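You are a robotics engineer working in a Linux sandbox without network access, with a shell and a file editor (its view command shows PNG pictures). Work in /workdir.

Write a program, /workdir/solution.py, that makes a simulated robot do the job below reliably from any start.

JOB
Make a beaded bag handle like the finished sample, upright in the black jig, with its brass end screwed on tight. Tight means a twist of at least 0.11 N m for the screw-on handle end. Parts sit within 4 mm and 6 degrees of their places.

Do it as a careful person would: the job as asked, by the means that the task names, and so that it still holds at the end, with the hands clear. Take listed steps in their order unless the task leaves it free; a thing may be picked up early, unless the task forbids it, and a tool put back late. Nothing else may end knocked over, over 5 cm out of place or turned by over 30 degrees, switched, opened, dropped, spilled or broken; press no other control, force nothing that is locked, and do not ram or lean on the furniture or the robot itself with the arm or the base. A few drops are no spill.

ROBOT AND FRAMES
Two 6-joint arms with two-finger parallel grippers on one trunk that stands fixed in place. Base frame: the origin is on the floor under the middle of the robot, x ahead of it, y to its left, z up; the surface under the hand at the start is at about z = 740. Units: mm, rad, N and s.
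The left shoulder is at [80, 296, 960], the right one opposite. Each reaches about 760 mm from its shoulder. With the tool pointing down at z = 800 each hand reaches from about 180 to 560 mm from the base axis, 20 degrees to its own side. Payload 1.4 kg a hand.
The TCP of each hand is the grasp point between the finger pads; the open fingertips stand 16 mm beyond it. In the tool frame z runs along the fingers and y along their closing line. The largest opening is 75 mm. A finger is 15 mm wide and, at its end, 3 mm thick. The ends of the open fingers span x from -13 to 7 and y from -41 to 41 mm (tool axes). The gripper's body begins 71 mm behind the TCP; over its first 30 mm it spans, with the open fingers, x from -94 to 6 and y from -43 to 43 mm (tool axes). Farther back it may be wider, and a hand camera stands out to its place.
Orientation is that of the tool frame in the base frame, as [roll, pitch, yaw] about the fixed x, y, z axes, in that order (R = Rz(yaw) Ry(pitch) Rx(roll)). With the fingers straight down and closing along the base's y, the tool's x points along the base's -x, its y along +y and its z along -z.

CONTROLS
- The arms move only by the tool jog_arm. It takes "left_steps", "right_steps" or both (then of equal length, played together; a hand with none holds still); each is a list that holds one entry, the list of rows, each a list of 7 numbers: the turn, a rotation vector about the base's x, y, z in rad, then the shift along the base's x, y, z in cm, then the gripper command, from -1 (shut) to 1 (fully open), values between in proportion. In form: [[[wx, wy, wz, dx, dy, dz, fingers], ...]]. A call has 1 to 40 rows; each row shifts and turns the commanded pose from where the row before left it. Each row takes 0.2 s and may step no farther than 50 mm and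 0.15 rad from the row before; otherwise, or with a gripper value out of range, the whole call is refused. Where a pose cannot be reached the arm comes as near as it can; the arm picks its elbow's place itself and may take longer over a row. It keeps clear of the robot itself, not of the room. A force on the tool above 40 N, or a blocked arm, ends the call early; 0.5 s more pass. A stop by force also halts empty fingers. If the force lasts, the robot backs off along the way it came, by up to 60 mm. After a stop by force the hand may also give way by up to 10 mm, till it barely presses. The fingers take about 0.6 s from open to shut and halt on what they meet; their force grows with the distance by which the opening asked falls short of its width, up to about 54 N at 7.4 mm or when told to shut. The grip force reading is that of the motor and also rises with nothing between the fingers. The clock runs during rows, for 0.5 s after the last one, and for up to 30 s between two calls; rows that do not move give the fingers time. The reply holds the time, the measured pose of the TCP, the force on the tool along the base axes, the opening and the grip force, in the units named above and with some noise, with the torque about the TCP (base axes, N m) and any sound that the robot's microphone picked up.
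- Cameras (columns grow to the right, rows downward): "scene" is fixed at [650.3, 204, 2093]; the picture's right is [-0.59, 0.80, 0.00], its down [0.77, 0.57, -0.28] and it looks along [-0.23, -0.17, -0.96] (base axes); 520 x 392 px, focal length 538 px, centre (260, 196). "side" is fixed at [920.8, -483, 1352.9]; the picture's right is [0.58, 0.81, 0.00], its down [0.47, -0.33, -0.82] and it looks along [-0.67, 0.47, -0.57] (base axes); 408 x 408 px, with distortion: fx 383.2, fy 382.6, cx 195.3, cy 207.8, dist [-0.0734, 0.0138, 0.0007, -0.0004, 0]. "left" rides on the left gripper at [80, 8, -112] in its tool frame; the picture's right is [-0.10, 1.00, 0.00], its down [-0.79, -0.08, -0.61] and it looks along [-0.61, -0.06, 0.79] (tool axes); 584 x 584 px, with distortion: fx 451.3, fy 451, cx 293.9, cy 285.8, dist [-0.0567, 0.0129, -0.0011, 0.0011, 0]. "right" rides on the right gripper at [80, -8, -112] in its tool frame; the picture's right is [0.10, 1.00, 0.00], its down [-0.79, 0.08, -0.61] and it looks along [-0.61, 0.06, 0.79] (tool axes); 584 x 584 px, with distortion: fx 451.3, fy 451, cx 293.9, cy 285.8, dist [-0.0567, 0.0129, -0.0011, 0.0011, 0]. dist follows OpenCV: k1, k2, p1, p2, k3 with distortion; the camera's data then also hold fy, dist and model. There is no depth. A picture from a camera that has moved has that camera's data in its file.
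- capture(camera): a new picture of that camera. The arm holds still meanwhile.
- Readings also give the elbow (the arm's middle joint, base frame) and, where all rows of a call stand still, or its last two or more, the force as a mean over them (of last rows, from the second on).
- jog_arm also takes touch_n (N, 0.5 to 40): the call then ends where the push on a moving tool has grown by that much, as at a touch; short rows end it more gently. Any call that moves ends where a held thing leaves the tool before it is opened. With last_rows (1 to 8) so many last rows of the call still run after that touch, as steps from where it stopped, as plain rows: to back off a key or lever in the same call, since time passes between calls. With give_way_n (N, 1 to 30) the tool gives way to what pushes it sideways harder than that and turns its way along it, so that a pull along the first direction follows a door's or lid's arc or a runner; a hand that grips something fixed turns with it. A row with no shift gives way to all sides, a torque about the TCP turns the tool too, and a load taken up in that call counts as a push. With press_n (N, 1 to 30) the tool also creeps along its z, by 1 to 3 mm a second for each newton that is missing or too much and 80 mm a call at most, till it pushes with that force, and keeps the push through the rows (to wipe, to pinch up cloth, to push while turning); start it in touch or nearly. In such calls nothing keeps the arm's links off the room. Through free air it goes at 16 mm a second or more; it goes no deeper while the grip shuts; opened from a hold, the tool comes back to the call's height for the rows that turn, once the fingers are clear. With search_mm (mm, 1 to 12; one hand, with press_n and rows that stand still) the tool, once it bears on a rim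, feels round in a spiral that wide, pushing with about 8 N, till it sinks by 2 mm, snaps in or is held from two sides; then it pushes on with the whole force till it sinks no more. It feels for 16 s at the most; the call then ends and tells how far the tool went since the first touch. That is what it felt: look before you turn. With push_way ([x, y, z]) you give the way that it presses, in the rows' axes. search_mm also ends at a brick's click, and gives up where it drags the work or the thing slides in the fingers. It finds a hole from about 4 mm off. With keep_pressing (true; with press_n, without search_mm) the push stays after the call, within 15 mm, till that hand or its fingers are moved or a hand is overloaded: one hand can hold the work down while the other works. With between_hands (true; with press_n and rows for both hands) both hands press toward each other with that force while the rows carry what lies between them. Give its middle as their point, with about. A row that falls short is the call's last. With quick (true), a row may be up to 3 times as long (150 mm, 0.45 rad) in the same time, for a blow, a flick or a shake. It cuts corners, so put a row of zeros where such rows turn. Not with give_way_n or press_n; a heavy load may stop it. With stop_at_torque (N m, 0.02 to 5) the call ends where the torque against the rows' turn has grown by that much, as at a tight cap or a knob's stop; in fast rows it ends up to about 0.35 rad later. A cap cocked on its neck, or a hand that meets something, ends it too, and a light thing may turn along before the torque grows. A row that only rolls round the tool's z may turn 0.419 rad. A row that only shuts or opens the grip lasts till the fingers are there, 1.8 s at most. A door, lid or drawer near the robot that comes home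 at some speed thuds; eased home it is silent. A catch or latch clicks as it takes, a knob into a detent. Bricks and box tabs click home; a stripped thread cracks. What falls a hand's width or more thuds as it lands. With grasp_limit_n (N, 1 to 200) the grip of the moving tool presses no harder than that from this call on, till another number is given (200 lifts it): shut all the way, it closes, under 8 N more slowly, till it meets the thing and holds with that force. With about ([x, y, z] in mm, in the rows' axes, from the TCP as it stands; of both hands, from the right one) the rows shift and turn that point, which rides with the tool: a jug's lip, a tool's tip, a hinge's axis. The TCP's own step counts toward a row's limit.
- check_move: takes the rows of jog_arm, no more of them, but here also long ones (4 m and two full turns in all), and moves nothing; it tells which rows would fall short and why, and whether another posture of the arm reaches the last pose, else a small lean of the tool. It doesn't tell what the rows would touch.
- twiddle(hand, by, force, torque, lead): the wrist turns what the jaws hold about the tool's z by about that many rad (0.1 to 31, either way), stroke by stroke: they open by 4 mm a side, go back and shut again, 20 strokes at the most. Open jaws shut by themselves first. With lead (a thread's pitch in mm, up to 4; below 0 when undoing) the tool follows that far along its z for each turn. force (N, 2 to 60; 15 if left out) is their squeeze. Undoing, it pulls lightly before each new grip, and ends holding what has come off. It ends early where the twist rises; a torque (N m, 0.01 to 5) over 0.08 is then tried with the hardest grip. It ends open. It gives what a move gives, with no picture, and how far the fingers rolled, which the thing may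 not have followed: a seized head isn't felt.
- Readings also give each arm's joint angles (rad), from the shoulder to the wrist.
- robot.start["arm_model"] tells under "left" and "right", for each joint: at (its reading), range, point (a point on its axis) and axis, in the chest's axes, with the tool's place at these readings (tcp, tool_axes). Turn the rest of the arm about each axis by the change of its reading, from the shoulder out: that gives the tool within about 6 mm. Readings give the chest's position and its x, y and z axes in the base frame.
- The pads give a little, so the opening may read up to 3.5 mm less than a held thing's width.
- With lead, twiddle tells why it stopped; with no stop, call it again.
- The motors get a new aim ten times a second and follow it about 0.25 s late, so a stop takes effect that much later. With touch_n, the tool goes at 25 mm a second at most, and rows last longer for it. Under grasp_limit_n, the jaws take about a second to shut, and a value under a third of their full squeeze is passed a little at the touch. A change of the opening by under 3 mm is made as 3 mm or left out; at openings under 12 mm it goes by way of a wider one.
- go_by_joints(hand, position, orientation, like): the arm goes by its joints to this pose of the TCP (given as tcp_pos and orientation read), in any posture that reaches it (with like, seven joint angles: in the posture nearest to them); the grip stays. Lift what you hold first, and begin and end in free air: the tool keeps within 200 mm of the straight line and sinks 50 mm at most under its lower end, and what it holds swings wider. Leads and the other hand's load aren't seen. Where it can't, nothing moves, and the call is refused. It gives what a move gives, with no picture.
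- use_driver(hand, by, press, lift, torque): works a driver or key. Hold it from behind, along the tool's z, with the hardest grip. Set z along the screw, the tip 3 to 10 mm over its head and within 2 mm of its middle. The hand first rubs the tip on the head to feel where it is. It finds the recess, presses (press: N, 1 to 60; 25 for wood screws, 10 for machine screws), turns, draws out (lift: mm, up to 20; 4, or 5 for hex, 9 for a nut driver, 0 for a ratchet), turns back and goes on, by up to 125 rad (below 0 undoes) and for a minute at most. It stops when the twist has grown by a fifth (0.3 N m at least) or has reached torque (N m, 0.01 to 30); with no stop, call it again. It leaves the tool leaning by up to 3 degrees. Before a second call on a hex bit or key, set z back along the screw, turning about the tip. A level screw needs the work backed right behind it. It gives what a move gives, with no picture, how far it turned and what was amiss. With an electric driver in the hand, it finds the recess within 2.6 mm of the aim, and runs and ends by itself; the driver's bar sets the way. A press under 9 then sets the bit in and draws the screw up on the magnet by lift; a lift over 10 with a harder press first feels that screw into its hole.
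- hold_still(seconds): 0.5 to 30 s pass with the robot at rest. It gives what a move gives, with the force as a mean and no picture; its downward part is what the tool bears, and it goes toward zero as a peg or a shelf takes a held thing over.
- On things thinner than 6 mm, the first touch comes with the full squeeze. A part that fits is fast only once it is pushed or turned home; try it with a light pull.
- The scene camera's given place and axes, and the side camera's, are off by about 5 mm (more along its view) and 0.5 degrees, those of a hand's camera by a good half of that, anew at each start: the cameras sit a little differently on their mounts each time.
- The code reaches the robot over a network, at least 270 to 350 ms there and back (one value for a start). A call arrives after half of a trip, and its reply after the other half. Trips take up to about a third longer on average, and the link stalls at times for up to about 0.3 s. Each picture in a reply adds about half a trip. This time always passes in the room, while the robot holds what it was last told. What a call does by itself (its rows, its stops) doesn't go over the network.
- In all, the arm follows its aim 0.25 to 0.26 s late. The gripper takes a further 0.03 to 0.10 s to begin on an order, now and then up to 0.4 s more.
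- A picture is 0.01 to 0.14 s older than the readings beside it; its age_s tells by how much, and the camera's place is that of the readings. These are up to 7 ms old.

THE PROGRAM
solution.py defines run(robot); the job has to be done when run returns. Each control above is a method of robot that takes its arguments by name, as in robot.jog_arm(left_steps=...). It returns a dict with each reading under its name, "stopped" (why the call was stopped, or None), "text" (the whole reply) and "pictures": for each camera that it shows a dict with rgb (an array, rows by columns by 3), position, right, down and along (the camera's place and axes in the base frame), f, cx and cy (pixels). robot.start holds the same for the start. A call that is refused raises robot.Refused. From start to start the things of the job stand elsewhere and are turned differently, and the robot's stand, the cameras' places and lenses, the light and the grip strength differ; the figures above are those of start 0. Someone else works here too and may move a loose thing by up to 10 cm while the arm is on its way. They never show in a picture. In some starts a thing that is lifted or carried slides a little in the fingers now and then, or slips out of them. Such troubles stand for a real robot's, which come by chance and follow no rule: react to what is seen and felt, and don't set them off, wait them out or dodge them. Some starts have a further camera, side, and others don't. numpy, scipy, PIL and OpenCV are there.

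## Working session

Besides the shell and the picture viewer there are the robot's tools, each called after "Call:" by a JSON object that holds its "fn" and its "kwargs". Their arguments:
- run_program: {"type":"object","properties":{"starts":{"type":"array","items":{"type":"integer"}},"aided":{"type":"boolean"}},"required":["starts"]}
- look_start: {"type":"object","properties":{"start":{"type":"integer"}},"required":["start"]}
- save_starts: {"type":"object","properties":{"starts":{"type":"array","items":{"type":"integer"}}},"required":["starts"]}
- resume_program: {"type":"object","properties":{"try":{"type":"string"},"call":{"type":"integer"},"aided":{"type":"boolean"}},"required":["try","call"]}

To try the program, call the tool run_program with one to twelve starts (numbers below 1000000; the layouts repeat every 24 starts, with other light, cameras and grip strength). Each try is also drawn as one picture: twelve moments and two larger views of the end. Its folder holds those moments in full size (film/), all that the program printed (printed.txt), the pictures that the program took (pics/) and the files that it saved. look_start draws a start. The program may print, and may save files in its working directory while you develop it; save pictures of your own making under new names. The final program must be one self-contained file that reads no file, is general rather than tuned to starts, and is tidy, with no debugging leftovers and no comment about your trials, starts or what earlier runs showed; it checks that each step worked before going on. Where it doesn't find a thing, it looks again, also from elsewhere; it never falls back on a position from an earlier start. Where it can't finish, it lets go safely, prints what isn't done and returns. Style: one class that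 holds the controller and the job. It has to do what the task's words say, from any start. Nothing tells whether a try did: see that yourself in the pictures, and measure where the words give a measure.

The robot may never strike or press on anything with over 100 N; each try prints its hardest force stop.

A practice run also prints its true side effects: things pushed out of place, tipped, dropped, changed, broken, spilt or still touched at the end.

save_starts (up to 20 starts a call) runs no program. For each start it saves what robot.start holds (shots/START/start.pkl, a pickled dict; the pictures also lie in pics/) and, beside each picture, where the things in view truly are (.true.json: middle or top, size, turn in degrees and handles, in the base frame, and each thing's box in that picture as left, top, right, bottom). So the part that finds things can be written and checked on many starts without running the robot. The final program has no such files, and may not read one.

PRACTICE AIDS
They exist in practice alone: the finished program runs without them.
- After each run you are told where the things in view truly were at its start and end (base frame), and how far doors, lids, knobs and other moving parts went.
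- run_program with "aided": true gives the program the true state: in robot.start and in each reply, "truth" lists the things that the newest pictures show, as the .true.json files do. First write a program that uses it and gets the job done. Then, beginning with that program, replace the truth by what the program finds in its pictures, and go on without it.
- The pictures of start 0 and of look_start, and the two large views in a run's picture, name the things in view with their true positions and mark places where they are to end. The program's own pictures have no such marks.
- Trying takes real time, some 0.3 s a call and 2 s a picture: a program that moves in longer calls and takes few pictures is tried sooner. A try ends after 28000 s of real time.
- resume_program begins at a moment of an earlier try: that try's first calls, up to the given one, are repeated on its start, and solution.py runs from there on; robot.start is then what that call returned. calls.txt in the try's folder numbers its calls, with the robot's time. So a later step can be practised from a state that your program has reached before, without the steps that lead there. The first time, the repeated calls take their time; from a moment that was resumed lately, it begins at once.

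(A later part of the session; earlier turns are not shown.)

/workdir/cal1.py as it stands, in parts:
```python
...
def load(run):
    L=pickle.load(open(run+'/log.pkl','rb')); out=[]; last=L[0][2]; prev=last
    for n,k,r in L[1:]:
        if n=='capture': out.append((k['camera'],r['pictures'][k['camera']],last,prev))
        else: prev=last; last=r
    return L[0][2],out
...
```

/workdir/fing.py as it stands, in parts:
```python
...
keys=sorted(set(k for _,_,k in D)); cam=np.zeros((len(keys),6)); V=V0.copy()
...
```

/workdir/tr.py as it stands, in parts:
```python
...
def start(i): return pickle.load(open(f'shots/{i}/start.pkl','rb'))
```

```bash
cd /workdir && ls && wc -l src/*.py dev.py x*.py && cat build.sh && cat src/a_geometry.py src/b_consts.py
```

```text
__pycache__
beadfit.py
build.sh
cal1.py
cal2.py
dev.py
e1.py
e2.py
e3.py
e4.py
exbase.py
fing.py
geo0.py
jig.py
jigcams.pkl
kin.py
last.sh
mont.py
pics
runs
shots
solution.py
src
start0
t.py
tr.py
v
vis.py
x1.py
  290 src/a_geometry.py
   18 src/b_consts.py
  297 src/c_core.py
   41 dev.py
   11 x1.py
  657 total
#!/bin/bash
# usage: build.sh experiment.py
cd /workdir; cat src/[a-y]_*.py dev.py $1 > solution.py; python3 -m py_compile solution.py
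"""Makes a beaded bag handle: rod into the jig, beads as on the sample, brass end screwed on.

The arms' readings are a few degrees and millimetres off, so one Kalman filter estimates
the arms' errors, the cameras' mounts and the parts' poses together, by fitting the parts'
outlines to the pictures. While one hand works, the other one watches from the side.
Units are mm, rad and N; `pitch` (below level) and `heading` of a tool are in degrees.
"""
from types import SimpleNamespace

import cv2
import numpy as np
from scipy.spatial import ConvexHull
from scipy.spatial.transform import Rotation

HANDS = ("left", "right")
JOINTS = [0, 1, 3, 4, 5, 6]
UP = np.array([0.0, 0.0, 1.0])
DEG = np.pi / 180
OPEN = 75.0

TABLE_Z = 740.0
BOARD_Z = 750.0
JIG_HEIGHT = 36.0
SLOT_DEPTH = 24.0
ROD_LENGTH = 214.0
ROD_SHOULDER = 34.0
ROD_REST_Z = 766.0
END_HEIGHT = 39.0
END_COLLAR = 15.0


# ---------------------------------------------------------------- rotations and arms

def turn(vector):
    return cv2.Rodrigues(np.asarray(vector, float))[0]


def rotvec(matrix):
    return Rotation.from_matrix(matrix).as_rotvec()


def unit(vector):
    return vector / np.linalg.norm(vector, axis=-1, keepdims=True)


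def level(heading):
    return np.array([np.cos(heading * DEG), np.sin(heading * DEG), 0.0])


def heading_of(vector):
    return np.arctan2(vector[1], vector[0]) / DEG


def wrap(angle, period=360.0):
    return (angle + period / 2) % period - period / 2


def tool_axes(pitch, heading):
    """Axes of a tool that points along a heading, pitched down, with a level closing line."""
    z = np.cos(pitch * DEG) * level(heading) - np.sin(pitch * DEG) * UP
    y = level(heading + 90)
    return np.stack([np.cross(y, z), y, z], 1)


def twist_about(point):
    """Maps (shift, turn about a point) to (shift at the origin, turn)."""
    matrix = np.eye(6)
    matrix[:3, 3:] = np.cross(point, np.eye(3)).T
    return matrix


def read_arm(model, chest):
    return SimpleNamespace(
        at=np.array(model["at"])[JOINTS],
        limits=np.array(model["range"])[JOINTS],
        points=np.array(model["point"])[JOINTS] + chest,
        axes=unit(np.array(model["axis"])[JOINTS]),
        tcp=np.array(model["tcp"]) + chest,
        tool=Rotation.from_matrix(np.array(model["tool_axes"]).T).as_matrix())


def forward(arm, q):
    """Tool position and axes, and a point and the axis of each joint."""
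    rot, shift, points, axes = np.eye(3), np.zeros(3), [], []
    for point, axis, angle in zip(arm.points, arm.axes, q - arm.at):
        points.append(rot @ point + shift)
        axes.append(rot @ axis)
        rot = rot @ turn(axis * angle)
        shift = points[-1] - rot @ point
    return rot @ arm.tcp + shift, rot @ arm.tool, np.array(points), np.array(axes)


def inverse(arm, position, rot, q):
    """Joint angles for a tool pose, from a first guess, and how far they miss it."""
    weight = np.array([1, 1, 1, 200, 200, 200.0])
    low, high = arm.limits[:, 0] - 0.1, arm.limits[:, 1] + 0.1
    low[2] = 0.3
    for _ in range(40):
        p, r, points, axes = forward(arm, q)
        miss = np.r_[position - p, rotvec(rot @ r.T)] * weight
        if np.linalg.norm(miss) < 0.02:
            break
        jac = np.vstack([np.cross(axes, p - points).T, axes.T]) * weight[:, None]
        step = np.linalg.solve(jac.T @ jac + 25 * np.eye(6), jac.T @ miss)
        q = np.clip(q + step * min(1.0, 0.4 / np.abs(step).max()), low, high)
    return q, np.linalg.norm(miss)


# ---------------------------------------------------------------- shapes, as convex pieces

def piece(points):
    points = np.asarray(points, float)
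    hull = ConvexHull(points)
    points = points[hull.vertices]
    centre = (points.min(0) + points.max(0)) / 2
    return SimpleNamespace(points=points, planes=np.unique(hull.equations.round(4), axis=0), centre=centre,
                           radius=np.linalg.norm(points - centre, axis=1).max())


def lathe(profile, at=(0, 0, 0)):
    angles = np.linspace(0, 2 * np.pi, 32, endpoint=False)
    return piece([np.add([r * np.cos(a), r * np.sin(a), z], at) for r, z in profile for a in angles])


def box(xs, ys, zs):
    return piece([[x, y, z] for x in xs for y in ys for z in zs])


def rounded_plate(half_x, half_y, height, radius):
    arc = np.linspace(0, np.pi / 2, 4)
    return piece([[sx * (half_x - radius + radius * np.cos(a) * np.cos(b)),
                   sy * (half_y - radius + radius * np.cos(a) * np.sin(b)),
                   height / 2 + sz * (height / 2 - radius + radius * np.sin(a))]
                  for sx in (1, -1) for sy in (1, -1) for sz in (1, -1) for a in arc for b in arc])


def tab(root, tip):
    """The flat lug of a brass end: thin along x, with round corners at its tip."""
    way = np.sign(tip - root)
    side = [(12, root)] + [(6 + 6 * np.cos(a), tip - way * 6 * (1 - np.sin(a))) for a in np.linspace(0, np.pi / 2, 6)]
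    return piece([[x, s * y, z] for x in (-2, 2) for s in (1, -1) for y, z in side])


def bead(radius, end_radius, height, chamfer=None):
    if chamfer:
        side = [(end_radius, -height / 2), (radius, chamfer - height / 2), (radius, height / 2 - chamfer),
                (end_radius, height / 2)]
    else:
        side = [(np.sqrt(radius ** 2 - (radius ** 2 - end_radius ** 2) * t * t), t * height / 2)
                for t in np.linspace(-1, 1, 11)]
    return SimpleNamespace(radius=radius, height=height, shape=[lathe(side)])


BEADS = {
    "brown": bead(10.2, 5.0, 18.0),
    "teal": bead(12.0, 10.5, 15.0, chamfer=1.5),
    "white": bead(12.0, 6.6, 20.0),
    "pink": bead(10.8, 7.3, 20.0),
    "orange": bead(14.8, 8.0, 25.0),
    "yellow": bead(14.0, 12.2, 10.0, chamfer=2.0),
    "blue": bead(13.0, 6.9, 20.0, chamfer=9.3),
}
JIG = ([rounded_plate(40, 60, 10.2, 3), box((-22, 22), (-32, 32), (10.2, JIG_HEIGHT))]
       + [lathe([(4, 10.2), (4, 11.2)], (x, y, 0)) for x in (-30.1, 30.1) for y in (-50.1, 50.1)])
ROD = [tab(SLOT_DEPTH, 0), lathe([(8, 24), (9, 25), (9, 33), (8, ROD_SHOULDER)]),
       lathe([(2.5, ROD_SHOULDER), (2.5, ROD_LENGTH - 1), (1.6, ROD_LENGTH)])]
END = [lathe([(8, 0), (9, 1), (9, END_COLLAR - 1), (8, END_COLLAR)]), tab(END_COLLAR, END_HEIGHT)]

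# Corners of one finger in the tool frame, with y counted outward from its pad.
FINGER = np.array([[4.74, 0, 16], [-5.61, 0, 16], [5.34, 2.63, 16.25], [-6, 3, 16],
                   [7.49, 0, -8], [5.49, 7.41, -11.15], [-18.32, 0, 2.13], [-27, 6, -8],
                   [15.22, 0.37, -48.06], [5.74, 23.58, -50.49], [-54.67, 2.42, -38.85], [-60.93, 23.49, -48.51]])
FINGER_ROOT = np.array([[x, y, z] for x in (-95, 17) for y in (0, 27) for z in (-48, -71)])
HAND_BODY = [box((-94, 10), (-66, 66), (-57, -101)), lathe([(33, -101), (33, -240)], (-44, 0, 0))]
HAND_CAMERA = box((-10, 98), (-22, 22), (-104, -136))


def fingers(width, parts=(FINGER[:8], FINGER[4:])):
    return [piece((part + [0, width / 2, 0]) * [1, side, 1]) for side in (1, -1) for part in parts]


def crossed(part, eye, points, margin):
    """Which lines of sight, from the eye to the points, pass through a piece grown by a margin."""
    rays = points - eye
    near = np.clip((rays @ (part.centre - eye)) / (rays * rays).sum(1), 0, 1)
    close = np.linalg.norm(eye + rays * near[:, None] - part.centre, axis=1) < part.radius + 2 * margin
    if close.any():
        gap = part.planes[:, :3] @ eye + part.planes[:, 3] - margin
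        rate = rays[close] @ part.planes[:, :3].T
        meet = -gap / np.where(np.abs(rate) < 1e-9, 1e-9, rate)
        enter = np.where(rate < 0, meet, 0).max(1)
        leave = np.where(rate < 0, 1, meet).min(1)
        close[close] = np.maximum(enter, 0) < np.minimum(leave, 1)
    return close


# ---------------------------------------------------------------- pictures

def make_view(name, picture):
    rgb = picture["rgb"]
    axes = np.array([picture["right"], picture["down"], picture["along"]], float).T
    position, rot = np.array(picture["position"], float), Rotation.from_matrix(axes).as_matrix()
    return SimpleNamespace(
        name=name, rgb=rgb, size=np.array(rgb.shape[1::-1]), position=position, rot=rot, given=(position, rot),
        f=picture["f"], dist=np.array(picture.get("dist", [0] * 5), float),
        matrix=np.array([[picture["f"], 0, picture["cx"] - 0.5],
                         [0, picture.get("fy", picture["f"]), picture["cy"] - 0.5], [0, 0, 1]]),
        image=cv2.GaussianBlur(np.sqrt(rgb.astype(np.float32) / 255 + 0.01), (0, 0), 0.7))


def depth(view, points):
    return (points - view.position) @ view.rot[:, 2]


def project(view, points):
    local = (np.asarray(points, float) - view.position) @ view.rot
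    z = np.maximum(local[..., 2], 1.0)
    x, y = local[..., 0] / z, local[..., 1] / z
    k1, k2, p1, p2, _ = view.dist
    r2 = np.minimum(x * x + y * y, 2.0)
    radial = 1 + k1 * r2 + k2 * r2 * r2
    x, y = x * radial + 2 * p1 * x * y + p2 * (r2 + 2 * x * x), y * radial + p1 * (r2 + 2 * y * y) + 2 * p2 * x * y
    return np.stack([x, y], -1) * view.matrix.diagonal()[:2] + view.matrix[:2, 2]


def rays(view, pixels):
    flat = cv2.undistortPoints(np.asarray(pixels, float).reshape(-1, 1, 2), view.matrix, view.dist).reshape(-1, 2)
    return unit(np.c_[flat, np.ones(len(flat))] @ view.rot.T)


def in_frame(view, pixels, border=2):
    return ((pixels > border) & (pixels < view.size - 1 - border)).all(-1)


def sample(image, pixels):
    pixels = np.asarray(pixels, np.float32)
    return cv2.remap(image, pixels[..., 0], pixels[..., 1], cv2.INTER_LINEAR, borderMode=cv2.BORDER_REPLICATE)


def outline(view, corners, spacing=3.0):
    """Points along the outline of a convex piece, with their outward normals across the line of sight."""
    local = (corners - view.position) @ view.rot
    z = np.maximum(local[:, 2], 5.0)
    flat = local[:, :2] / z[:, None] * view.f
    ring = cv2.convexHull(flat.astype(np.float32), returnPoints=False).ravel()
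    ring = np.r_[ring, ring[0]]
    run = np.r_[0, np.cumsum(np.linalg.norm(np.diff(flat[ring], axis=0), axis=1))]
    marks = np.arange(spacing / 2, min(run[-1], 6000), spacing)
    side = np.searchsorted(run, marks) - 1
    a, b = ring[side], ring[side + 1]
    share = (marks - run[side]) / (run[side + 1] - run[side])
    share = share * z[a] / (share * z[a] + (1 - share) * z[b])
    points = corners[a] + (corners[b] - corners[a]) * share[:, None]
    return points, unit(np.cross(corners[b] - corners[a], points - view.position))


def find_edges(view, points, normals, window):
    """Offset (px) and strength of the best edge along each normal."""
    steps = np.arange(-window - 1, window + 1.01, 0.5)
    reach = steps * (depth(view, points) / view.f)[:, None]
    colours = sample(view.image, project(view, points[:, None] + normals[:, None] * reach[..., None]))
    slope = np.linalg.norm(colours[:, 2:] - colours[:, :-2], axis=2)
    steps = steps[1:-1]
    peak = (slope[:, 1:-1] >= slope[:, :-2]) & (slope[:, 1:-1] > slope[:, 2:])
    liking = np.sqrt(slope[:, 1:-1]) * peak * np.exp(-0.5 * (steps[1:-1] / (0.7 * window)) ** 2)
    rows, best = np.arange(len(points)), 1 + liking.argmax(1)
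    before, top, after = slope[rows, best - 1], slope[rows, best], slope[rows, best + 1]
    fine = np.clip(0.5 * (before - after) / np.minimum(before - 2 * top + after, -1e-6), -1, 1)
    return steps[best] + 0.5 * fine, top * peak[rows, best - 1]


def best_shift(view, points, normals, spread, blur):
    """The shift (px) that lays an outline on the most edges; `spread` is its covariance beforehand."""
    reach = int(np.clip(3.5 * np.sqrt(spread.diagonal().max()), 4, 90))
    smooth = cv2.GaussianBlur(view.image, (0, 0), blur)
    gx, gy = cv2.Sobel(smooth, -1, 1, 0) / 8, cv2.Sobel(smooth, -1, 0, 1) / 8
    stretch = np.pad((gx * gx - gy * gy).sum(2), reach)
    shear = np.pad((2 * gx * gy).sum(2), reach)
    pixels = project(view, points)
    across = unit(project(view, points + 0.3 * normals) - pixels)
    score = np.zeros((2 * reach + 1, 2 * reach + 1), np.float32)
    for (u, v), (a, b) in zip(np.round(pixels).astype(int), across):
        area = np.s_[v:v + 2 * reach + 1, u:u + 2 * reach + 1]
        along_normal = np.maximum((a * a - b * b) * stretch[area] + 2 * a * b * shear[area], 0)
        score += np.minimum(np.sqrt(along_normal) * blur / 0.04, 1)
    shifts = np.stack(np.meshgrid(*[np.arange(-reach, reach + 1)] * 2), -1)
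    distance = np.einsum("ijk,kl,ijl->ij", shifts, np.linalg.inv(spread + np.eye(2)), shifts)
    best = np.unravel_index((score / len(points) - 0.01 * distance).argmax(), score.shape)
    return shifts[best].astype(float)


# ---------------------------------------------------------------- settings

STILL = (np.zeros(3), np.zeros(3))
SLACK = np.array([0.07 * DEG] * 3 + [0.14 * DEG] * 3 + [0.35] * 3)
STRAIGHT_ELBOW = 0.42
EDGE = 0.016
MIN_POINTS = 12


def eased(full_steps):
    """Shares of a way, from 0 to 1, with a gentle start and end and no step above 1 / full_steps."""
    count = int(np.ceil(full_steps))
    if count <= 1:
        return np.array([0.0, 1.0])
    speeds = np.r_[0.25, 0.65, np.ones(count - 1), 0.65, 0.25]
    return np.r_[0, np.cumsum(speeds)] / speeds.sum()
```

```bash
cd /workdir && cat src/c_core.py dev.py x1.py
```

```text
class HandleMaker:
    """The controller (estimate, cameras, motion) and the job."""

    def __init__(self, robot):
        self.robot = robot
        self.reading = robot.start
        chest = np.array(robot.start["chest position"], float)
        self.arms = {hand: read_arm(robot.start["arm_model"][hand], chest) for hand in HANDS}
        self.opening = dict.fromkeys(HANDS, OPEN)
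        self.things = {}
        self.blocks, self.state, self.cov = {}, np.zeros(0), np.zeros((0, 0))
        self.mounts = {}
        for name, picture in robot.start["pictures"].items():
            view = make_view(name, picture)
            if name in HANDS:
                position, rot = self.read_pose(name)
                self.mounts[name] = (rot.T @ (view.position - position), rot.T @ view.rot)
                self.declare((name, "mount"), [3.0] * 3 + [0.25 * DEG] * 3)
            else:
                self.declare((name, "mount"), [6.0] * 3 + [0.5 * DEG] * 3)
        for hand in HANDS:
            self.declare((hand, "offset"), np.array([1.0, 2.5, 2.5, 3.0, 2.5, 3.5]) * DEG)
            self.declare((hand, "sag"), np.array([0.01, 0.6, 0.6, 2.0, 2.0, 0.01]) * DEG)
            self.declare((hand, "slack"), SLACK)
            self.declare((hand, "shift"), [2.0] * 3)
        for hand in HANDS:
            position, _, twist = self.hand_pose(hand)
            rows = np.c_[np.eye(3), np.cross(position, np.eye(3))] @ twist / 7.0
            self.cov = np.linalg.inv(np.linalg.inv(self.cov) + rows.T @ rows)

    # ------------------------------------------------------------ the estimate

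    def declare(self, key, spread):
        """Starts a block of the state afresh, with these standard deviations or this covariance."""
        spread = np.asarray(spread, float)
        if key not in self.blocks:
            self.blocks[key] = slice(len(self.state), len(self.state) + len(spread))
            self.state = np.pad(self.state, (0, len(spread)))
            self.cov = np.pad(self.cov, (0, len(spread)))
        block = self.blocks[key]
        self.state[block] = 0
        self.cov[block, :] = self.cov[:, block] = 0
        self.cov[block, block] = np.diag(spread ** 2) if spread.ndim == 1 else spread

    def value(self, *key):
        return self.state[self.blocks[key]]

    def read_pose(self, hand):
        return (np.array(self.reading[hand + "_tcp_pos"], float),
                Rotation.from_euler("xyz", self.reading[hand + "_orientation"]).as_matrix())

    def read_joints(self, hand):
        return np.array(self.reading[hand + "_joint angles"], float)[JOINTS]

    def joint_errors(self, hand, q):
        """By how much the joints truly differ from these readings, and gravity's lever on each."""
        position, rot, points, axes = forward(self.arms[hand], q)
        centre = position + rot @ [-44, 0, -130]
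        lever = (axes * np.cross(centre - points, -UP)).sum(1) / 300
        return self.value(hand, "offset") + self.value(hand, "sag") * lever + self.value(hand, "slack")[:6], lever

    def hand_pose(self, hand):
        """The tool's true position and axes, and its twist for a change of the state."""
        arm, q = self.arms[hand], self.read_joints(hand)
        errors, lever = self.joint_errors(hand, q)
        read_position, read_rot = self.read_pose(hand)
        position_0, rot_0 = forward(arm, q)[:2]
        position, rot, points, axes = forward(arm, q + errors)
        by_joint = np.vstack([np.cross(points, axes).T, axes.T])
        twist = np.zeros((6, len(self.state)))
        twist[:, self.blocks[hand, "offset"]] = by_joint
        twist[:, self.blocks[hand, "sag"]] = by_joint * lever
        twist[:, self.blocks[hand, "slack"]] = np.c_[by_joint, np.eye(6, 3)]
        twist[:, self.blocks[hand, "shift"]] = np.eye(6, 3)
        shift = self.value(hand, "shift") + self.value(hand, "slack")[6:]
        return position + read_position - position_0 + shift, rot @ rot_0.T @ read_rot, twist

    def mounted_pose(self, key, hand, position, rot):
        """Pose and twist of what sits at a pose on a hand (or in the room), corrected by a block of the state."""
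        if hand:
            base, axes, twist = self.hand_pose(hand)
        else:
            base, axes, twist = np.zeros(3), np.eye(3), np.zeros((6, len(self.state)))
        change = self.state[self.blocks[key]]
        position = base + axes @ (position + change[:3])
        twist[:, self.blocks[key]] = twist_about(position) @ np.kron(np.eye(2), axes)
        return position, axes @ turn(change[3:]) @ rot, twist

    def pose(self, name):
        thing = self.things[name]
        return self.mounted_pose((name, "pose"), thing.hand, thing.position, thing.rot)

    def put(self, name, shape, position, rot, spread, hand=None, pivot=(0, 0, 0)):
        """Enters a thing at a pose in the room, from where it may ride on a hand.

        `spread` tells how unsure that is, along and about the axes of the hand or the room;
        the turns are in degrees, about the point `pivot` of the thing."""
        position = np.asarray(position, float)
        if hand:
            base, axes, _ = self.hand_pose(hand)
            position, rot = axes.T @ (position - base), axes.T @ rot
        self.things[name] = SimpleNamespace(shape=shape, hand=hand, position=position, rot=rot)
        root = twist_about(rot @ np.asarray(pivot, float)) * np.multiply(spread, [1, 1, 1, DEG, DEG, DEG])
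        self.declare((name, "pose"), root @ root.T)

    def loosen(self, name, spread, hand=None, pivot=(0, 0, 0)):
        """Keeps a thing where it is believed to be, but allows that it has moved."""
        self.put(name, self.things[name].shape, *self.pose(name)[:2], spread, hand, pivot)

    # ------------------------------------------------------------ seeing

    def look(self, camera):
        view = make_view(camera, self.robot.capture(camera=camera)["pictures"][camera])
        self.aim(view)
        return view

    def aim(self, view):
        """Sets a view's pose from the estimate and returns its twist."""
        hand = view.name if view.name in HANDS else None
        place = self.mounts[hand] if hand else view.given
        view.position, view.rot, twist = self.mounted_pose((view.name, "mount"), hand, *place)
        return twist

    def screens(self, view, name=None):
        """What may hide a thing in a view: (pieces, position, axes, margin) of the hands and the other things."""
        found = []
        for hand in HANDS:
            if name != hand + " fingers":
                parts = fingers(self.reading[hand + "_width"], (FINGER[:8], FINGER[4:], FINGER_ROOT)) + HAND_BODY
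                own = hand == view.name
                found.append((parts + ([] if own else [HAND_CAMERA]), *self.hand_pose(hand)[:2], 1.0 if own else 2.0))
        for other, thing in self.things.items():
            if other != name:
                found.append((thing.shape, *self.pose(other)[:2], 0.7))
        return found

    @staticmethod
    def unhidden(view, points, screens):
        clear = in_frame(view, project(view, points)) & (depth(view, points) > 40)
        for parts, position, rot, margin in screens:
            eye, local = (view.position - position) @ rot, (points - position) @ rot
            for part in parts:
                clear[clear] = ~crossed(part, eye, local[clear], margin)
        return clear

    def contour(self, view, name, screens):
        """The visible outline of a thing: points, normals, and their motion (px) for a change of the state."""
        twist = -self.aim(view)
        position, rot, own_twist = self.pose(name)
        shape = self.things[name].shape
        points, normals = [], []
        for part in shape:
            p, n = outline(view, position + part.points @ rot.T)
            rest = [other for other in shape if other is not part]
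            clear = self.unhidden(view, p, screens + [(rest, position, rot, 0.4)])
            points.append(p[clear])
            normals.append(n[clear])
        points, normals = np.concatenate(points), np.concatenate(normals)
        twist = twist + own_twist
        rows = np.c_[normals, np.cross(points, normals)] @ twist * (view.f / depth(view, points))[:, None]
        return points, normals, rows, twist

    def track(self, view, name, need=0.55):
        """Fits a thing's outline to a view. Keeps the fit, and returns its share of edges, if that reaches `need`."""
        before, information = self.state.copy(), np.linalg.inv(self.cov)
        screens = self.screens(view, name)
        points, normals, rows, twist = self.contour(view, name, screens)
        if len(points) < MIN_POINTS:
            return 0.0

        def update(rows, offsets, weights):
            gain = rows.T * weights
            total = information + gain @ rows
            self.state = self.state + np.linalg.solve(total, gain @ offsets - information @ (self.state - before))
            return total

        centre = points.mean(0)
        across = view.rot[:, :2].T
        slide = np.c_[across, np.cross(centre, across)] @ twist * view.f / depth(view, centre)
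        spread = slide @ self.cov @ slide.T
        bend = rows - (normals @ across.T) @ slide
        warp = np.sqrt(np.percentile(np.einsum("ij,jk,ik->i", bend, self.cov, bend), 80))
        if spread.trace() > 1.5:
            update(slide, best_shift(view, points, normals, spread, np.clip(0.6 * warp, 1.0, 3.0)), np.full(2, 4.0))
        first = float(np.clip(2.5 * warp, 3, 12))
        for window in [*np.geomspace(first, 2, 3 if first < 5 else 6), 2, 2]:
            points, normals, rows, _ = self.contour(view, name, screens)
            if len(points) < MIN_POINTS:
                self.state = before
                return 0.0
            offsets, strength = find_edges(view, points, normals, round(2 * window) / 2)
            trust = np.clip(strength / EDGE - 0.5, 0, 1) / (1 + (offsets / (0.35 * window)) ** 2) ** 2
            total = update(rows, offsets, trust * min(1.0, 70 / len(points)) * (2 / window) ** 2 / 0.6 ** 2)
        share = float(np.mean((strength > EDGE) & (np.abs(offsets) < 0.9)))
        if share >= need:
            self.cov = np.linalg.inv(total)
        else:
            self.state = before
        self.aim(view)
        return share if share >= need else 0.0

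    def calibrate_mount(self, view):
        """Finds a hand camera's place on its hand from the outline of the fingers."""
        hand, name = view.name, view.name + " fingers"
        self.put(name, fingers(self.reading[hand + "_width"]), *self.hand_pose(hand)[:2], [0.02] * 6, hand)
        share = self.track(view, name, 0.4)
        del self.things[name]
        return share

    # ------------------------------------------------------------ moving

    def jog(self, hand, steps, **options):
        """Plays (shift, turn) steps; tells why the arm stopped early, or None."""
        grip = float(2 * self.opening[hand] / OPEN - 1)
        rows = [[*map(float, spin), *map(float, np.divide(shift, 10)), grip] for shift, spin in steps]
        for first in range(0, len(rows), 40):
            self.take_reading(self.robot.jog_arm(**{hand + "_steps": [rows[first:first + 40]]}, **options))
            if self.reading["stopped"]:
                break
        return self.reading["stopped"]

    def take_reading(self, reply):
        """Takes new readings; the play in the joints changes where an arm has moved."""
        old = {hand: self.read_joints(hand) for hand in HANDS}
        self.reading = reply
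        for hand in HANDS:
            moved = np.abs(self.read_joints(hand) - old[hand]).max()
            keep = 0.99 if moved < 0.0025 else 0.85 * np.exp(-moved / 0.3)
            block = self.blocks[hand, "slack"]
            self.state[block] *= keep
            self.cov[block, :] *= keep
            self.cov[:, block] *= keep
            self.cov[block, block] += np.diag(SLACK ** 2) * (1 - keep ** 2)

    def set_opening(self, hand, opening, **options):
        self.opening[hand] = opening
        self.jog(hand, [STILL] * 3, **options)
        return self.reading[hand + "_width"]

    def joints_for(self, hand, position, rot, margin=0.03):
        """The joint readings at which the tool truly has a pose, or None where it can't."""
        arm = self.arms[hand]
        guess = np.array([0, 0.5, 1.5, 0.5, np.pi / 2, 0])
        guess[0] = arm.axes[0, 2] * heading_of(position - arm.points[0]) * DEG
        q, miss = inverse(arm, position - self.value(hand, "shift") - self.value(hand, "slack")[6:], rot, guess)
        q = q - self.joint_errors(hand, q)[0]
        inside = (q > arm.limits[:, 0] + margin).all() and (q < arm.limits[:, 1] - margin).all()
        return q if miss < 0.5 and inside and q[2] > STRAIGHT_ELBOW else None

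    def swing(self, hand, position, rot):
        """Goes to a pose with all joints turning evenly, for long ways through free air."""
        start, goal = self.read_joints(hand), self.joints_for(hand, position, rot)
        if goal is None:
            raise RuntimeError(f"the {hand} hand can't reach {np.round(position)}")
        poses = [forward(self.arms[hand], start + (goal - start) * share)[:2] for share in np.linspace(0, 1, 9)]
        largest = max(max(np.linalg.norm(b[0] - a[0]) / 38, np.linalg.norm(rotvec(b[1] @ a[1].T)) / 0.12)
                      for a, b in zip(poses, poses[1:]))
        poses = [forward(self.arms[hand], start + (goal - start) * share)[:2] for share in eased(8 * largest)]
        steps = [(b[0] - a[0], rotvec(b[1] @ a[1].T)) for a, b in zip(poses, poses[1:])]
        if self.jog(hand, steps + [STILL]):
            raise RuntimeError(f"the {hand} arm was stopped on its way: {self.reading['stopped']}")

    def step(self, hand, shift, spin=(0, 0, 0), pace=25.0, **options):
        """Shifts and turns the tool from where it is, along and about the room's true axes."""
        position, rot, _ = self.hand_pose(hand)
        arm, q = self.arms[hand], self.read_joints(hand)
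        true_q = q + self.joint_errors(hand, q)[0]
        position, rot = forward(arm, true_q)[:2]
        poses = [forward(arm, q)[:2]]
        for share in eased(max(np.linalg.norm(shift) / pace, np.linalg.norm(spin) / 0.1))[1:]:
            true_q = inverse(arm, position + share * np.asarray(shift), turn(share * np.asarray(spin)) @ rot, true_q)[0]
            q = true_q - self.joint_errors(hand, q)[0]
            poses.append(forward(arm, q)[:2])
        steps = [(b[0] - a[0], rotvec(b[1] @ a[1].T)) for a, b in zip(poses, poses[1:])]
        return self.jog(hand, steps + [STILL], **options)

    def go(self, hand, position, rot, point=(0, 0, 0), side=2.0, height=3.0, tries=6, pace=25.0):
        """Brings a point of the tool straight to a position, and corrects until it is within the tolerances."""
        for attempt in range(tries + 1):
            now, axes, _ = self.hand_pose(hand)
            miss, spin = position - (now + axes @ point), rotvec(rot @ axes.T)
            if np.hypot(*miss[:2]) < side and abs(miss[2]) < height and np.linalg.norm(spin) < 0.8 * DEG:
                return True
            if attempt == tries:
                return False
            if np.linalg.norm(miss) < 7:
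                miss = miss * [0.85, 0.85, 0.5 if abs(miss[2]) > 0.7 * height else 0]
                spin = spin * (0.7 if np.linalg.norm(spin) > 0.5 * DEG else 0)
            if self.step(hand, miss + axes @ point - turn(spin) @ axes @ point, spin, pace):
                raise RuntimeError(f"the {hand} arm was stopped: {self.reading['stopped']}")

    def viewpoint(self, hand, target, distance, pitch, heading, off_axis=22.0):
        """The tool pose from which its camera sees a target beyond the fingertips."""
        rot = tool_axes(pitch, heading)
        sight = rot @ [-np.sin(off_axis * DEG), 0, np.cos(off_axis * DEG)]
        return target - distance * sight - rot @ self.mounts[hand][0], rot

# ======================================================= dev wrapper
import pickle, os, traceback, time
np.set_printoptions(precision=2,suppress=True,linewidth=170)
class Rec:
    def __init__(s,robot): s._r=robot; s.start=robot.start; s.Refused=robot.Refused; s.log=[('start',{},robot.start)]; s.truth={}; s.n=0; s.last_truth=robot.start.get('truth')
    def __getattr__(s,name):
        def f(**k):
            r=getattr(s._r,name)(**k); s.log.append((name,k,r)); s.n+=1
            if 'truth' in r: s.last_truth=r['truth']
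            return r
        return f
class Dev(HandleMaker):
    out='.'; draw=True
    def say(s,*a):
        with open(s.out+'/dbg.txt','a') as f: print(f'[{s.robot.n}]',*a,file=f)
    def true(s,name): return [t for t in s.robot.last_truth if t['name']==name]
    def track(s,view,name,need=0.55):
        p0=s.pose(name)[0]; c0=view.position.copy(); s.aim(view); u0=project(view,p0)
        r=super().track(view,name,need)
        p,R,_=s.pose(name)
        if s.draw:
            P,N,_,_=s.contour(view,name,s.screens(view,name)); sh=-1
            if len(P):
                o,q=find_edges(view,P,N,2); ok=(q>EDGE)&(np.abs(o)<0.9); sh=ok.mean()
                uv=project(view,P); lo=np.maximum(uv.min(0)-25,0).astype(int); hi=np.minimum(uv.max(0)+25,view.size).astype(int); S=float(np.clip(480/(hi-lo).max(),0.8,5))
                im=cv2.resize(view.rgb[lo[1]:hi[1],lo[0]:hi[0]],None,fx=S,fy=S,interpolation=cv2.INTER_CUBIC)
                for u,k in zip((uv-lo+0.5)*S-0.5,ok): cv2.circle(im,(int(round(u[0])),int(round(u[1]))),1 if S>2 else 0,(0,255,0) if k else (255,0,0),-1)
                os.makedirs(s.out+'/dbg',exist_ok=True); s.k=getattr(s,'k',0)+1
                cv2.imwrite(f'{s.out}/dbg/{s.robot.n:04d}_{s.k:04d}_{view.name}_{name.replace(" ","")}.jpg',im[::-1,::-1,::-1] if view.name in HANDS else im[...,::-1])
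            s.say(f'  track {view.name} {name} {r:.2f} ({sh:.2f} n={len(P)}) px',project(view,p)-u0,'pos',p,'d',p-p0,'z',R[:2,2]/DEG,'yaw %.1f'%heading_of(R[:,0]))
        return r
    def jog(s,hand,steps,**o):
        r=super().jog(hand,steps,**o); p,R,_=s.hand_pose(hand); d=s.reading
        s.say(f'jog {hand} n={len(steps)}',np.sum([a for a,b in steps],0),'->',p,'pitch %.1f head %.1f'%(np.arctan2(-R[2,2],-R[2,0])/DEG,heading_of(R[:,1])-90),'F',d[hand+'_force'],'T',d[hand+'_torque'],'w',d[hand+'_width'],d[hand+'_gripper_force'],o or '',r or '',*[f'{k}={v}' for k,v in d.items() if 'sound' in k or 'heard' in k])
        return r
def run(robot):
    rec=Rec(robot); d=Dev(rec)
    try: experiment(d)
    except Exception: d.say(traceback.format_exc()); print(traceback.format_exc()[-400:])
    finally: pickle.dump(rec.log,open('log.pkl','wb'))
def experiment(d):
    s=d
    for h in HANDS:
        v=make_view(h,s.robot.start['pictures'][h]); s.calibrate_mount(v); s.say(h,s.value(h,'mount')*[1,1,1,57,57,57])
    s.put('jig',JIG,[550,0,TABLE_Z],np.eye(3),[10,10,0.1,0.05,0.05,1.5])
    jig=np.array([550,0,760.])
    for h,sg in (('left',-1),('right',1)):
        for dist,pitch,head in ((340,80,25),(250,70,-10),(230,48,30),(250,55,72),(330,42,0),(360,55,45)):
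            s.swing(h,*s.viewpoint(h,jig,dist,pitch,sg*head)); s.track(s.look(h),'jig')
        s.say(h,s.value(h,'offset')/DEG,s.value(h,'sag')/DEG,s.value(h,'shift'),s.value(h,'mount')*[1,1,1,57,57,57])
        s.swing(h,np.array([350,-sg*280,950.]),tool_axes(70,0))
```

View /workdir/start0/pics/000_side.png

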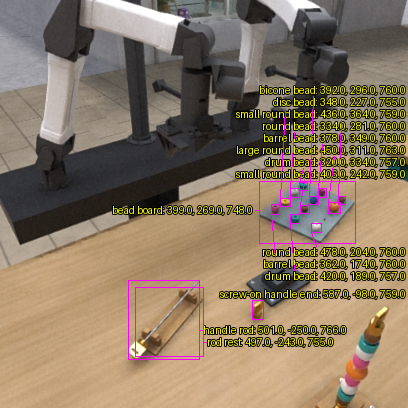

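View /workdir/start0/pics/000_scene.png

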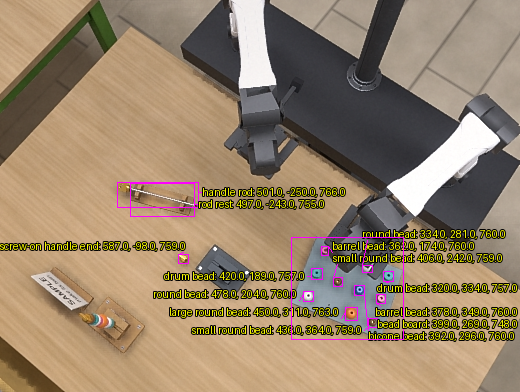

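```bash
cd /workdir && cat mont.py tr.py geo0.py fing.py last.sh; ls runs; python3 -c "
import pickle
s=pickle.load(open('shots/0/start.pkl','rb'))
print(s.keys()); print(s['arm_model']['left']['range'])"
```

```text
import sys, numpy as np
from PIL import Image, ImageDraw
def mont(files, out, cols, scale=1.0, crop=None, labels=None):
    ims=[]
    for f in files:
        im = Image.open(f).convert('RGB') if isinstance(f,str) else Image.fromarray(f)
        if crop: im=im.crop(crop)
        if scale!=1: im=im.resize((int(im.width*scale),int(im.height*scale)),Image.BICUBIC)
        ims.append(im)
    w=max(i.width for i in ims);h=max(i.height for i in ims)
    rows=(len(ims)+cols-1)//cols
    M=Image.new('RGB',(w*cols,h*rows))
    d=ImageDraw.Draw(M)
    for k,i in enumerate(ims):
        M.paste(i,((k%cols)*w,(k//cols)*h))
        t = labels[k] if labels else (files[k][-28:] if isinstance(files[k],str) else str(k))
        d.text(((k%cols)*w+2,(k//cols)*h+2),t,fill=(255,0,0))
    M.save(out)
def crop(f,b,s,rot=False):
    im=Image.open(f).convert('RGB') if isinstance(f,str) else Image.fromarray(f)
    im=im.crop(b).resize((int((b[2]-b[0])*s),int((b[3]-b[1])*s)),Image.BICUBIC)
    return np.array(im.rotate(180) if rot else im)
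import json,glob,pickle,numpy as np
def truth(i):
    T={}
    for f in glob.glob(f'shots/{i}/pics/*.true.json'):
        for t in json.load(open(f))['things']:
            T[(t['name'],tuple(t['centre']))]=t
    return list(T.values())
def start(i): return pickle.load(open(f'shots/{i}/start.pkl','rb'))
import numpy as np, cv2
def project(p,X):
    X=np.asarray(X,float)-p['position']
    R=np.array([p['right'],p['down'],p['along']])
    c=X@R.T
    x=c[...,0]/c[...,2];y=c[...,1]/c[...,2]
    if 'dist' in p:
        k1,k2,p1,p2,k3=p['dist'];r2=x*x+y*y;d=1+k1*r2+k2*r2*r2+k3*r2**3
        x,y=x*d+2*p1*x*y+p2*(r2+2*x*x),y*d+p1*(r2+2*y*y)+2*p2*x*y
    return np.stack([p['f']*x+p['cx'],p.get('fy',p['f'])*y+p['cy']],-1)
def ortho(p,z,x0,x1,y0,y1,res):
    xs=np.arange(x0,x1,res);ys=np.arange(y0,y1,res)
    X,Y=np.meshgrid(xs,ys,indexing='ij')
    uv=project(p,np.stack([X,Y,np.full_like(X,z)],-1)).astype(np.float32)
    return cv2.remap(p['rgb'],uv[...,0],uv[...,1],cv2.INTER_CUBIC)
from cal1 import *
from tr import start
from scipy.optimize import least_squares
from scipy.sparse import lil_matrix
# finger vertices: x, thickness outward, z
V0=np.array([[4,0,16],[-6,0,16],[4,3,16],[-6,3,16],   # tip
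             [7.5,0,-8],[7.5,6,-8],[-27,0,-8],[-27,6,-8],  # kink
             [13,0,-50],[13,24,-50],[-62,0,-50],[-62,24,-50]],float)
PIECES=[[0,1,2,3,4,5,6,7],[4,5,6,7,8,9,10,11]]
def toolview(pic,r,h):
    v=View(pic); p=np.array(r[h+'_tcp_pos']);R=rpy(r[h+'_orientation'])
    v.p0=(v.p-p)@R; v.R0=R.T@v.R; v.p=v.p0.copy(); v.R=v.R0.copy(); return v
def pcs(V,w):
    return [(V[k]+[0,w/2,0])*[1,sg,1] for sg in (1,-1) for k in PIECES]
D=[]
for i in range(40):
    s=start(i)
    for h in ('left','right'): D.append((toolview(s['pictures'][h],s,h),s[h+'_width'],(i,h)))
for i in (0,4,9):
    s,C=load(f'runs/005_start{i}')
    for h,pic,r,_ in C[-8:-2]: D.append((toolview(pic,r,h),r[h+'_width'],(i,h)))
for h in ('left','right'):
    a=np.array([v.p0 for v,_,k in D[:80] if k[1]==h]); print(h,a.mean(0),a.std(0), np.array([v.R0 for v,_,k in D[:80] if k[1]==h]).std(0).max())
for v,w,k in D:
    v0=[a for a,_,kk in D if kk==k][0]; v.p0=v0.p0; v.R0=v0.R0
keys=sorted(set(k for _,_,k in D)); cam=np.zeros((len(keys),6)); V=V0.copy()
def setcam(v,c): v.p=v.p0+c[:3]; v.R=rv(np.radians(c[3:]))@v.R0
if __name__=='__main__':
  for it,w in enumerate((22,16,12,8,6,4,3,2,2)):
    H=np.zeros((36+6*len(keys),)*2); g=np.zeros(len(H)); allr=[]
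    for v,wd,k in D:
        j=keys.index(k); setcam(v,cam[j]); Ps=pcs(V,wd)
        for a,X in enumerate(Ps):
            P,N,ia,ib,t=outline(v,X,4.0); m=(v.px(P)[:,1]<v.px([0,0,-71.])[1]-10)&(P[:,2]>-49)
            o=Ps[a^1]; m&=~inside(v,o,P,1.0)
            s,mm,q=edges(v,P,N,w); m&=q>0.04
            r=s; wt=m/(1+(r/(0.25*w))**2)/0.5**2
            Jm=np.zeros((len(P),42)); sg=np.array([1,1 if a<2 else -1,1]); pk=np.array(PIECES[a%2])
            for c in range(3):
                Jm[np.arange(len(P)),pk[ia]*3+c]+=N[:,c]*sg[c]*(1-t[:,0]); Jm[np.arange(len(P)),pk[ib]*3+c]+=N[:,c]*sg[c]*t[:,0]
            Jm[:,36:39]=-N; Jm[:,39:]=-np.radians(np.cross(P-v.p,N)); Jm/=mm[:,None]
            ix=np.r_[np.arange(36),36+6*j+np.arange(6)]
            H[np.ix_(ix,ix)]+=Jm.T@(Jm*wt[:,None])/10; g[ix]+=Jm.T@(wt*r)/10; allr.append(r[m])
    sv=np.full((12,3),4.0); sv[[0,1,4,6,8,10],1]=0.3; sv[:4,2]=1
    pr=1/np.r_[sv.ravel(),np.tile([2,2,2,.2,.2,.2],len(keys))]**2
    x=np.r_[(V-V0).ravel(),cam.ravel()]
    d=np.linalg.solve(H+np.diag(pr),g-pr*x); V+=d[:36].reshape(12,3); cam+=d[36:].reshape(-1,6)
    print(w,np.median(np.abs(np.concatenate(allr))))
  print(V); print(cam.mean(0),cam.std(0)); print({k:cam[keys.index(k)] for k in keys if k[0] in (0,4,9)})
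  ims=[]
  for n in (1,6,82,85):
    v,wd,k=D[n]; setcam(v,cam[keys.index(k)]); ims.append(draw(v,pcs(V,wd),S=2)[380:950,100:1000])
  mont(ims,'v/a.png',2)
#!/bin/bash
ls -d /workdir/runs/* | tail -${1:-1}
003_start8
004_start0
005_start0
005_start4
005_start9
006_start0
007_start0
007_start4
008_start9
dict_keys(['stopped', 'text', 'time_s', 'left_tcp_pos', 'left_orientation', 'left_force', 'left_torque', 'left_width', 'left_gripper_force', 'left_joint angles', 'left_elbow', 'right_tcp_pos', 'right_orientation', 'right_force', 'right_torque', 'right_width', 'right_gripper_force', 'right_joint angles', 'right_elbow', 'chest position', 'chest axes', 'pictures', 'arm_model'])
[[-2.58309, 3.01942], [-1.53589, 2.05949], [0.0, 0.0], [0.03491, 3.05433], [-1.53589, 1.53589], [0.03491, 3.10669], [-2.05949, 2.05949]]
```

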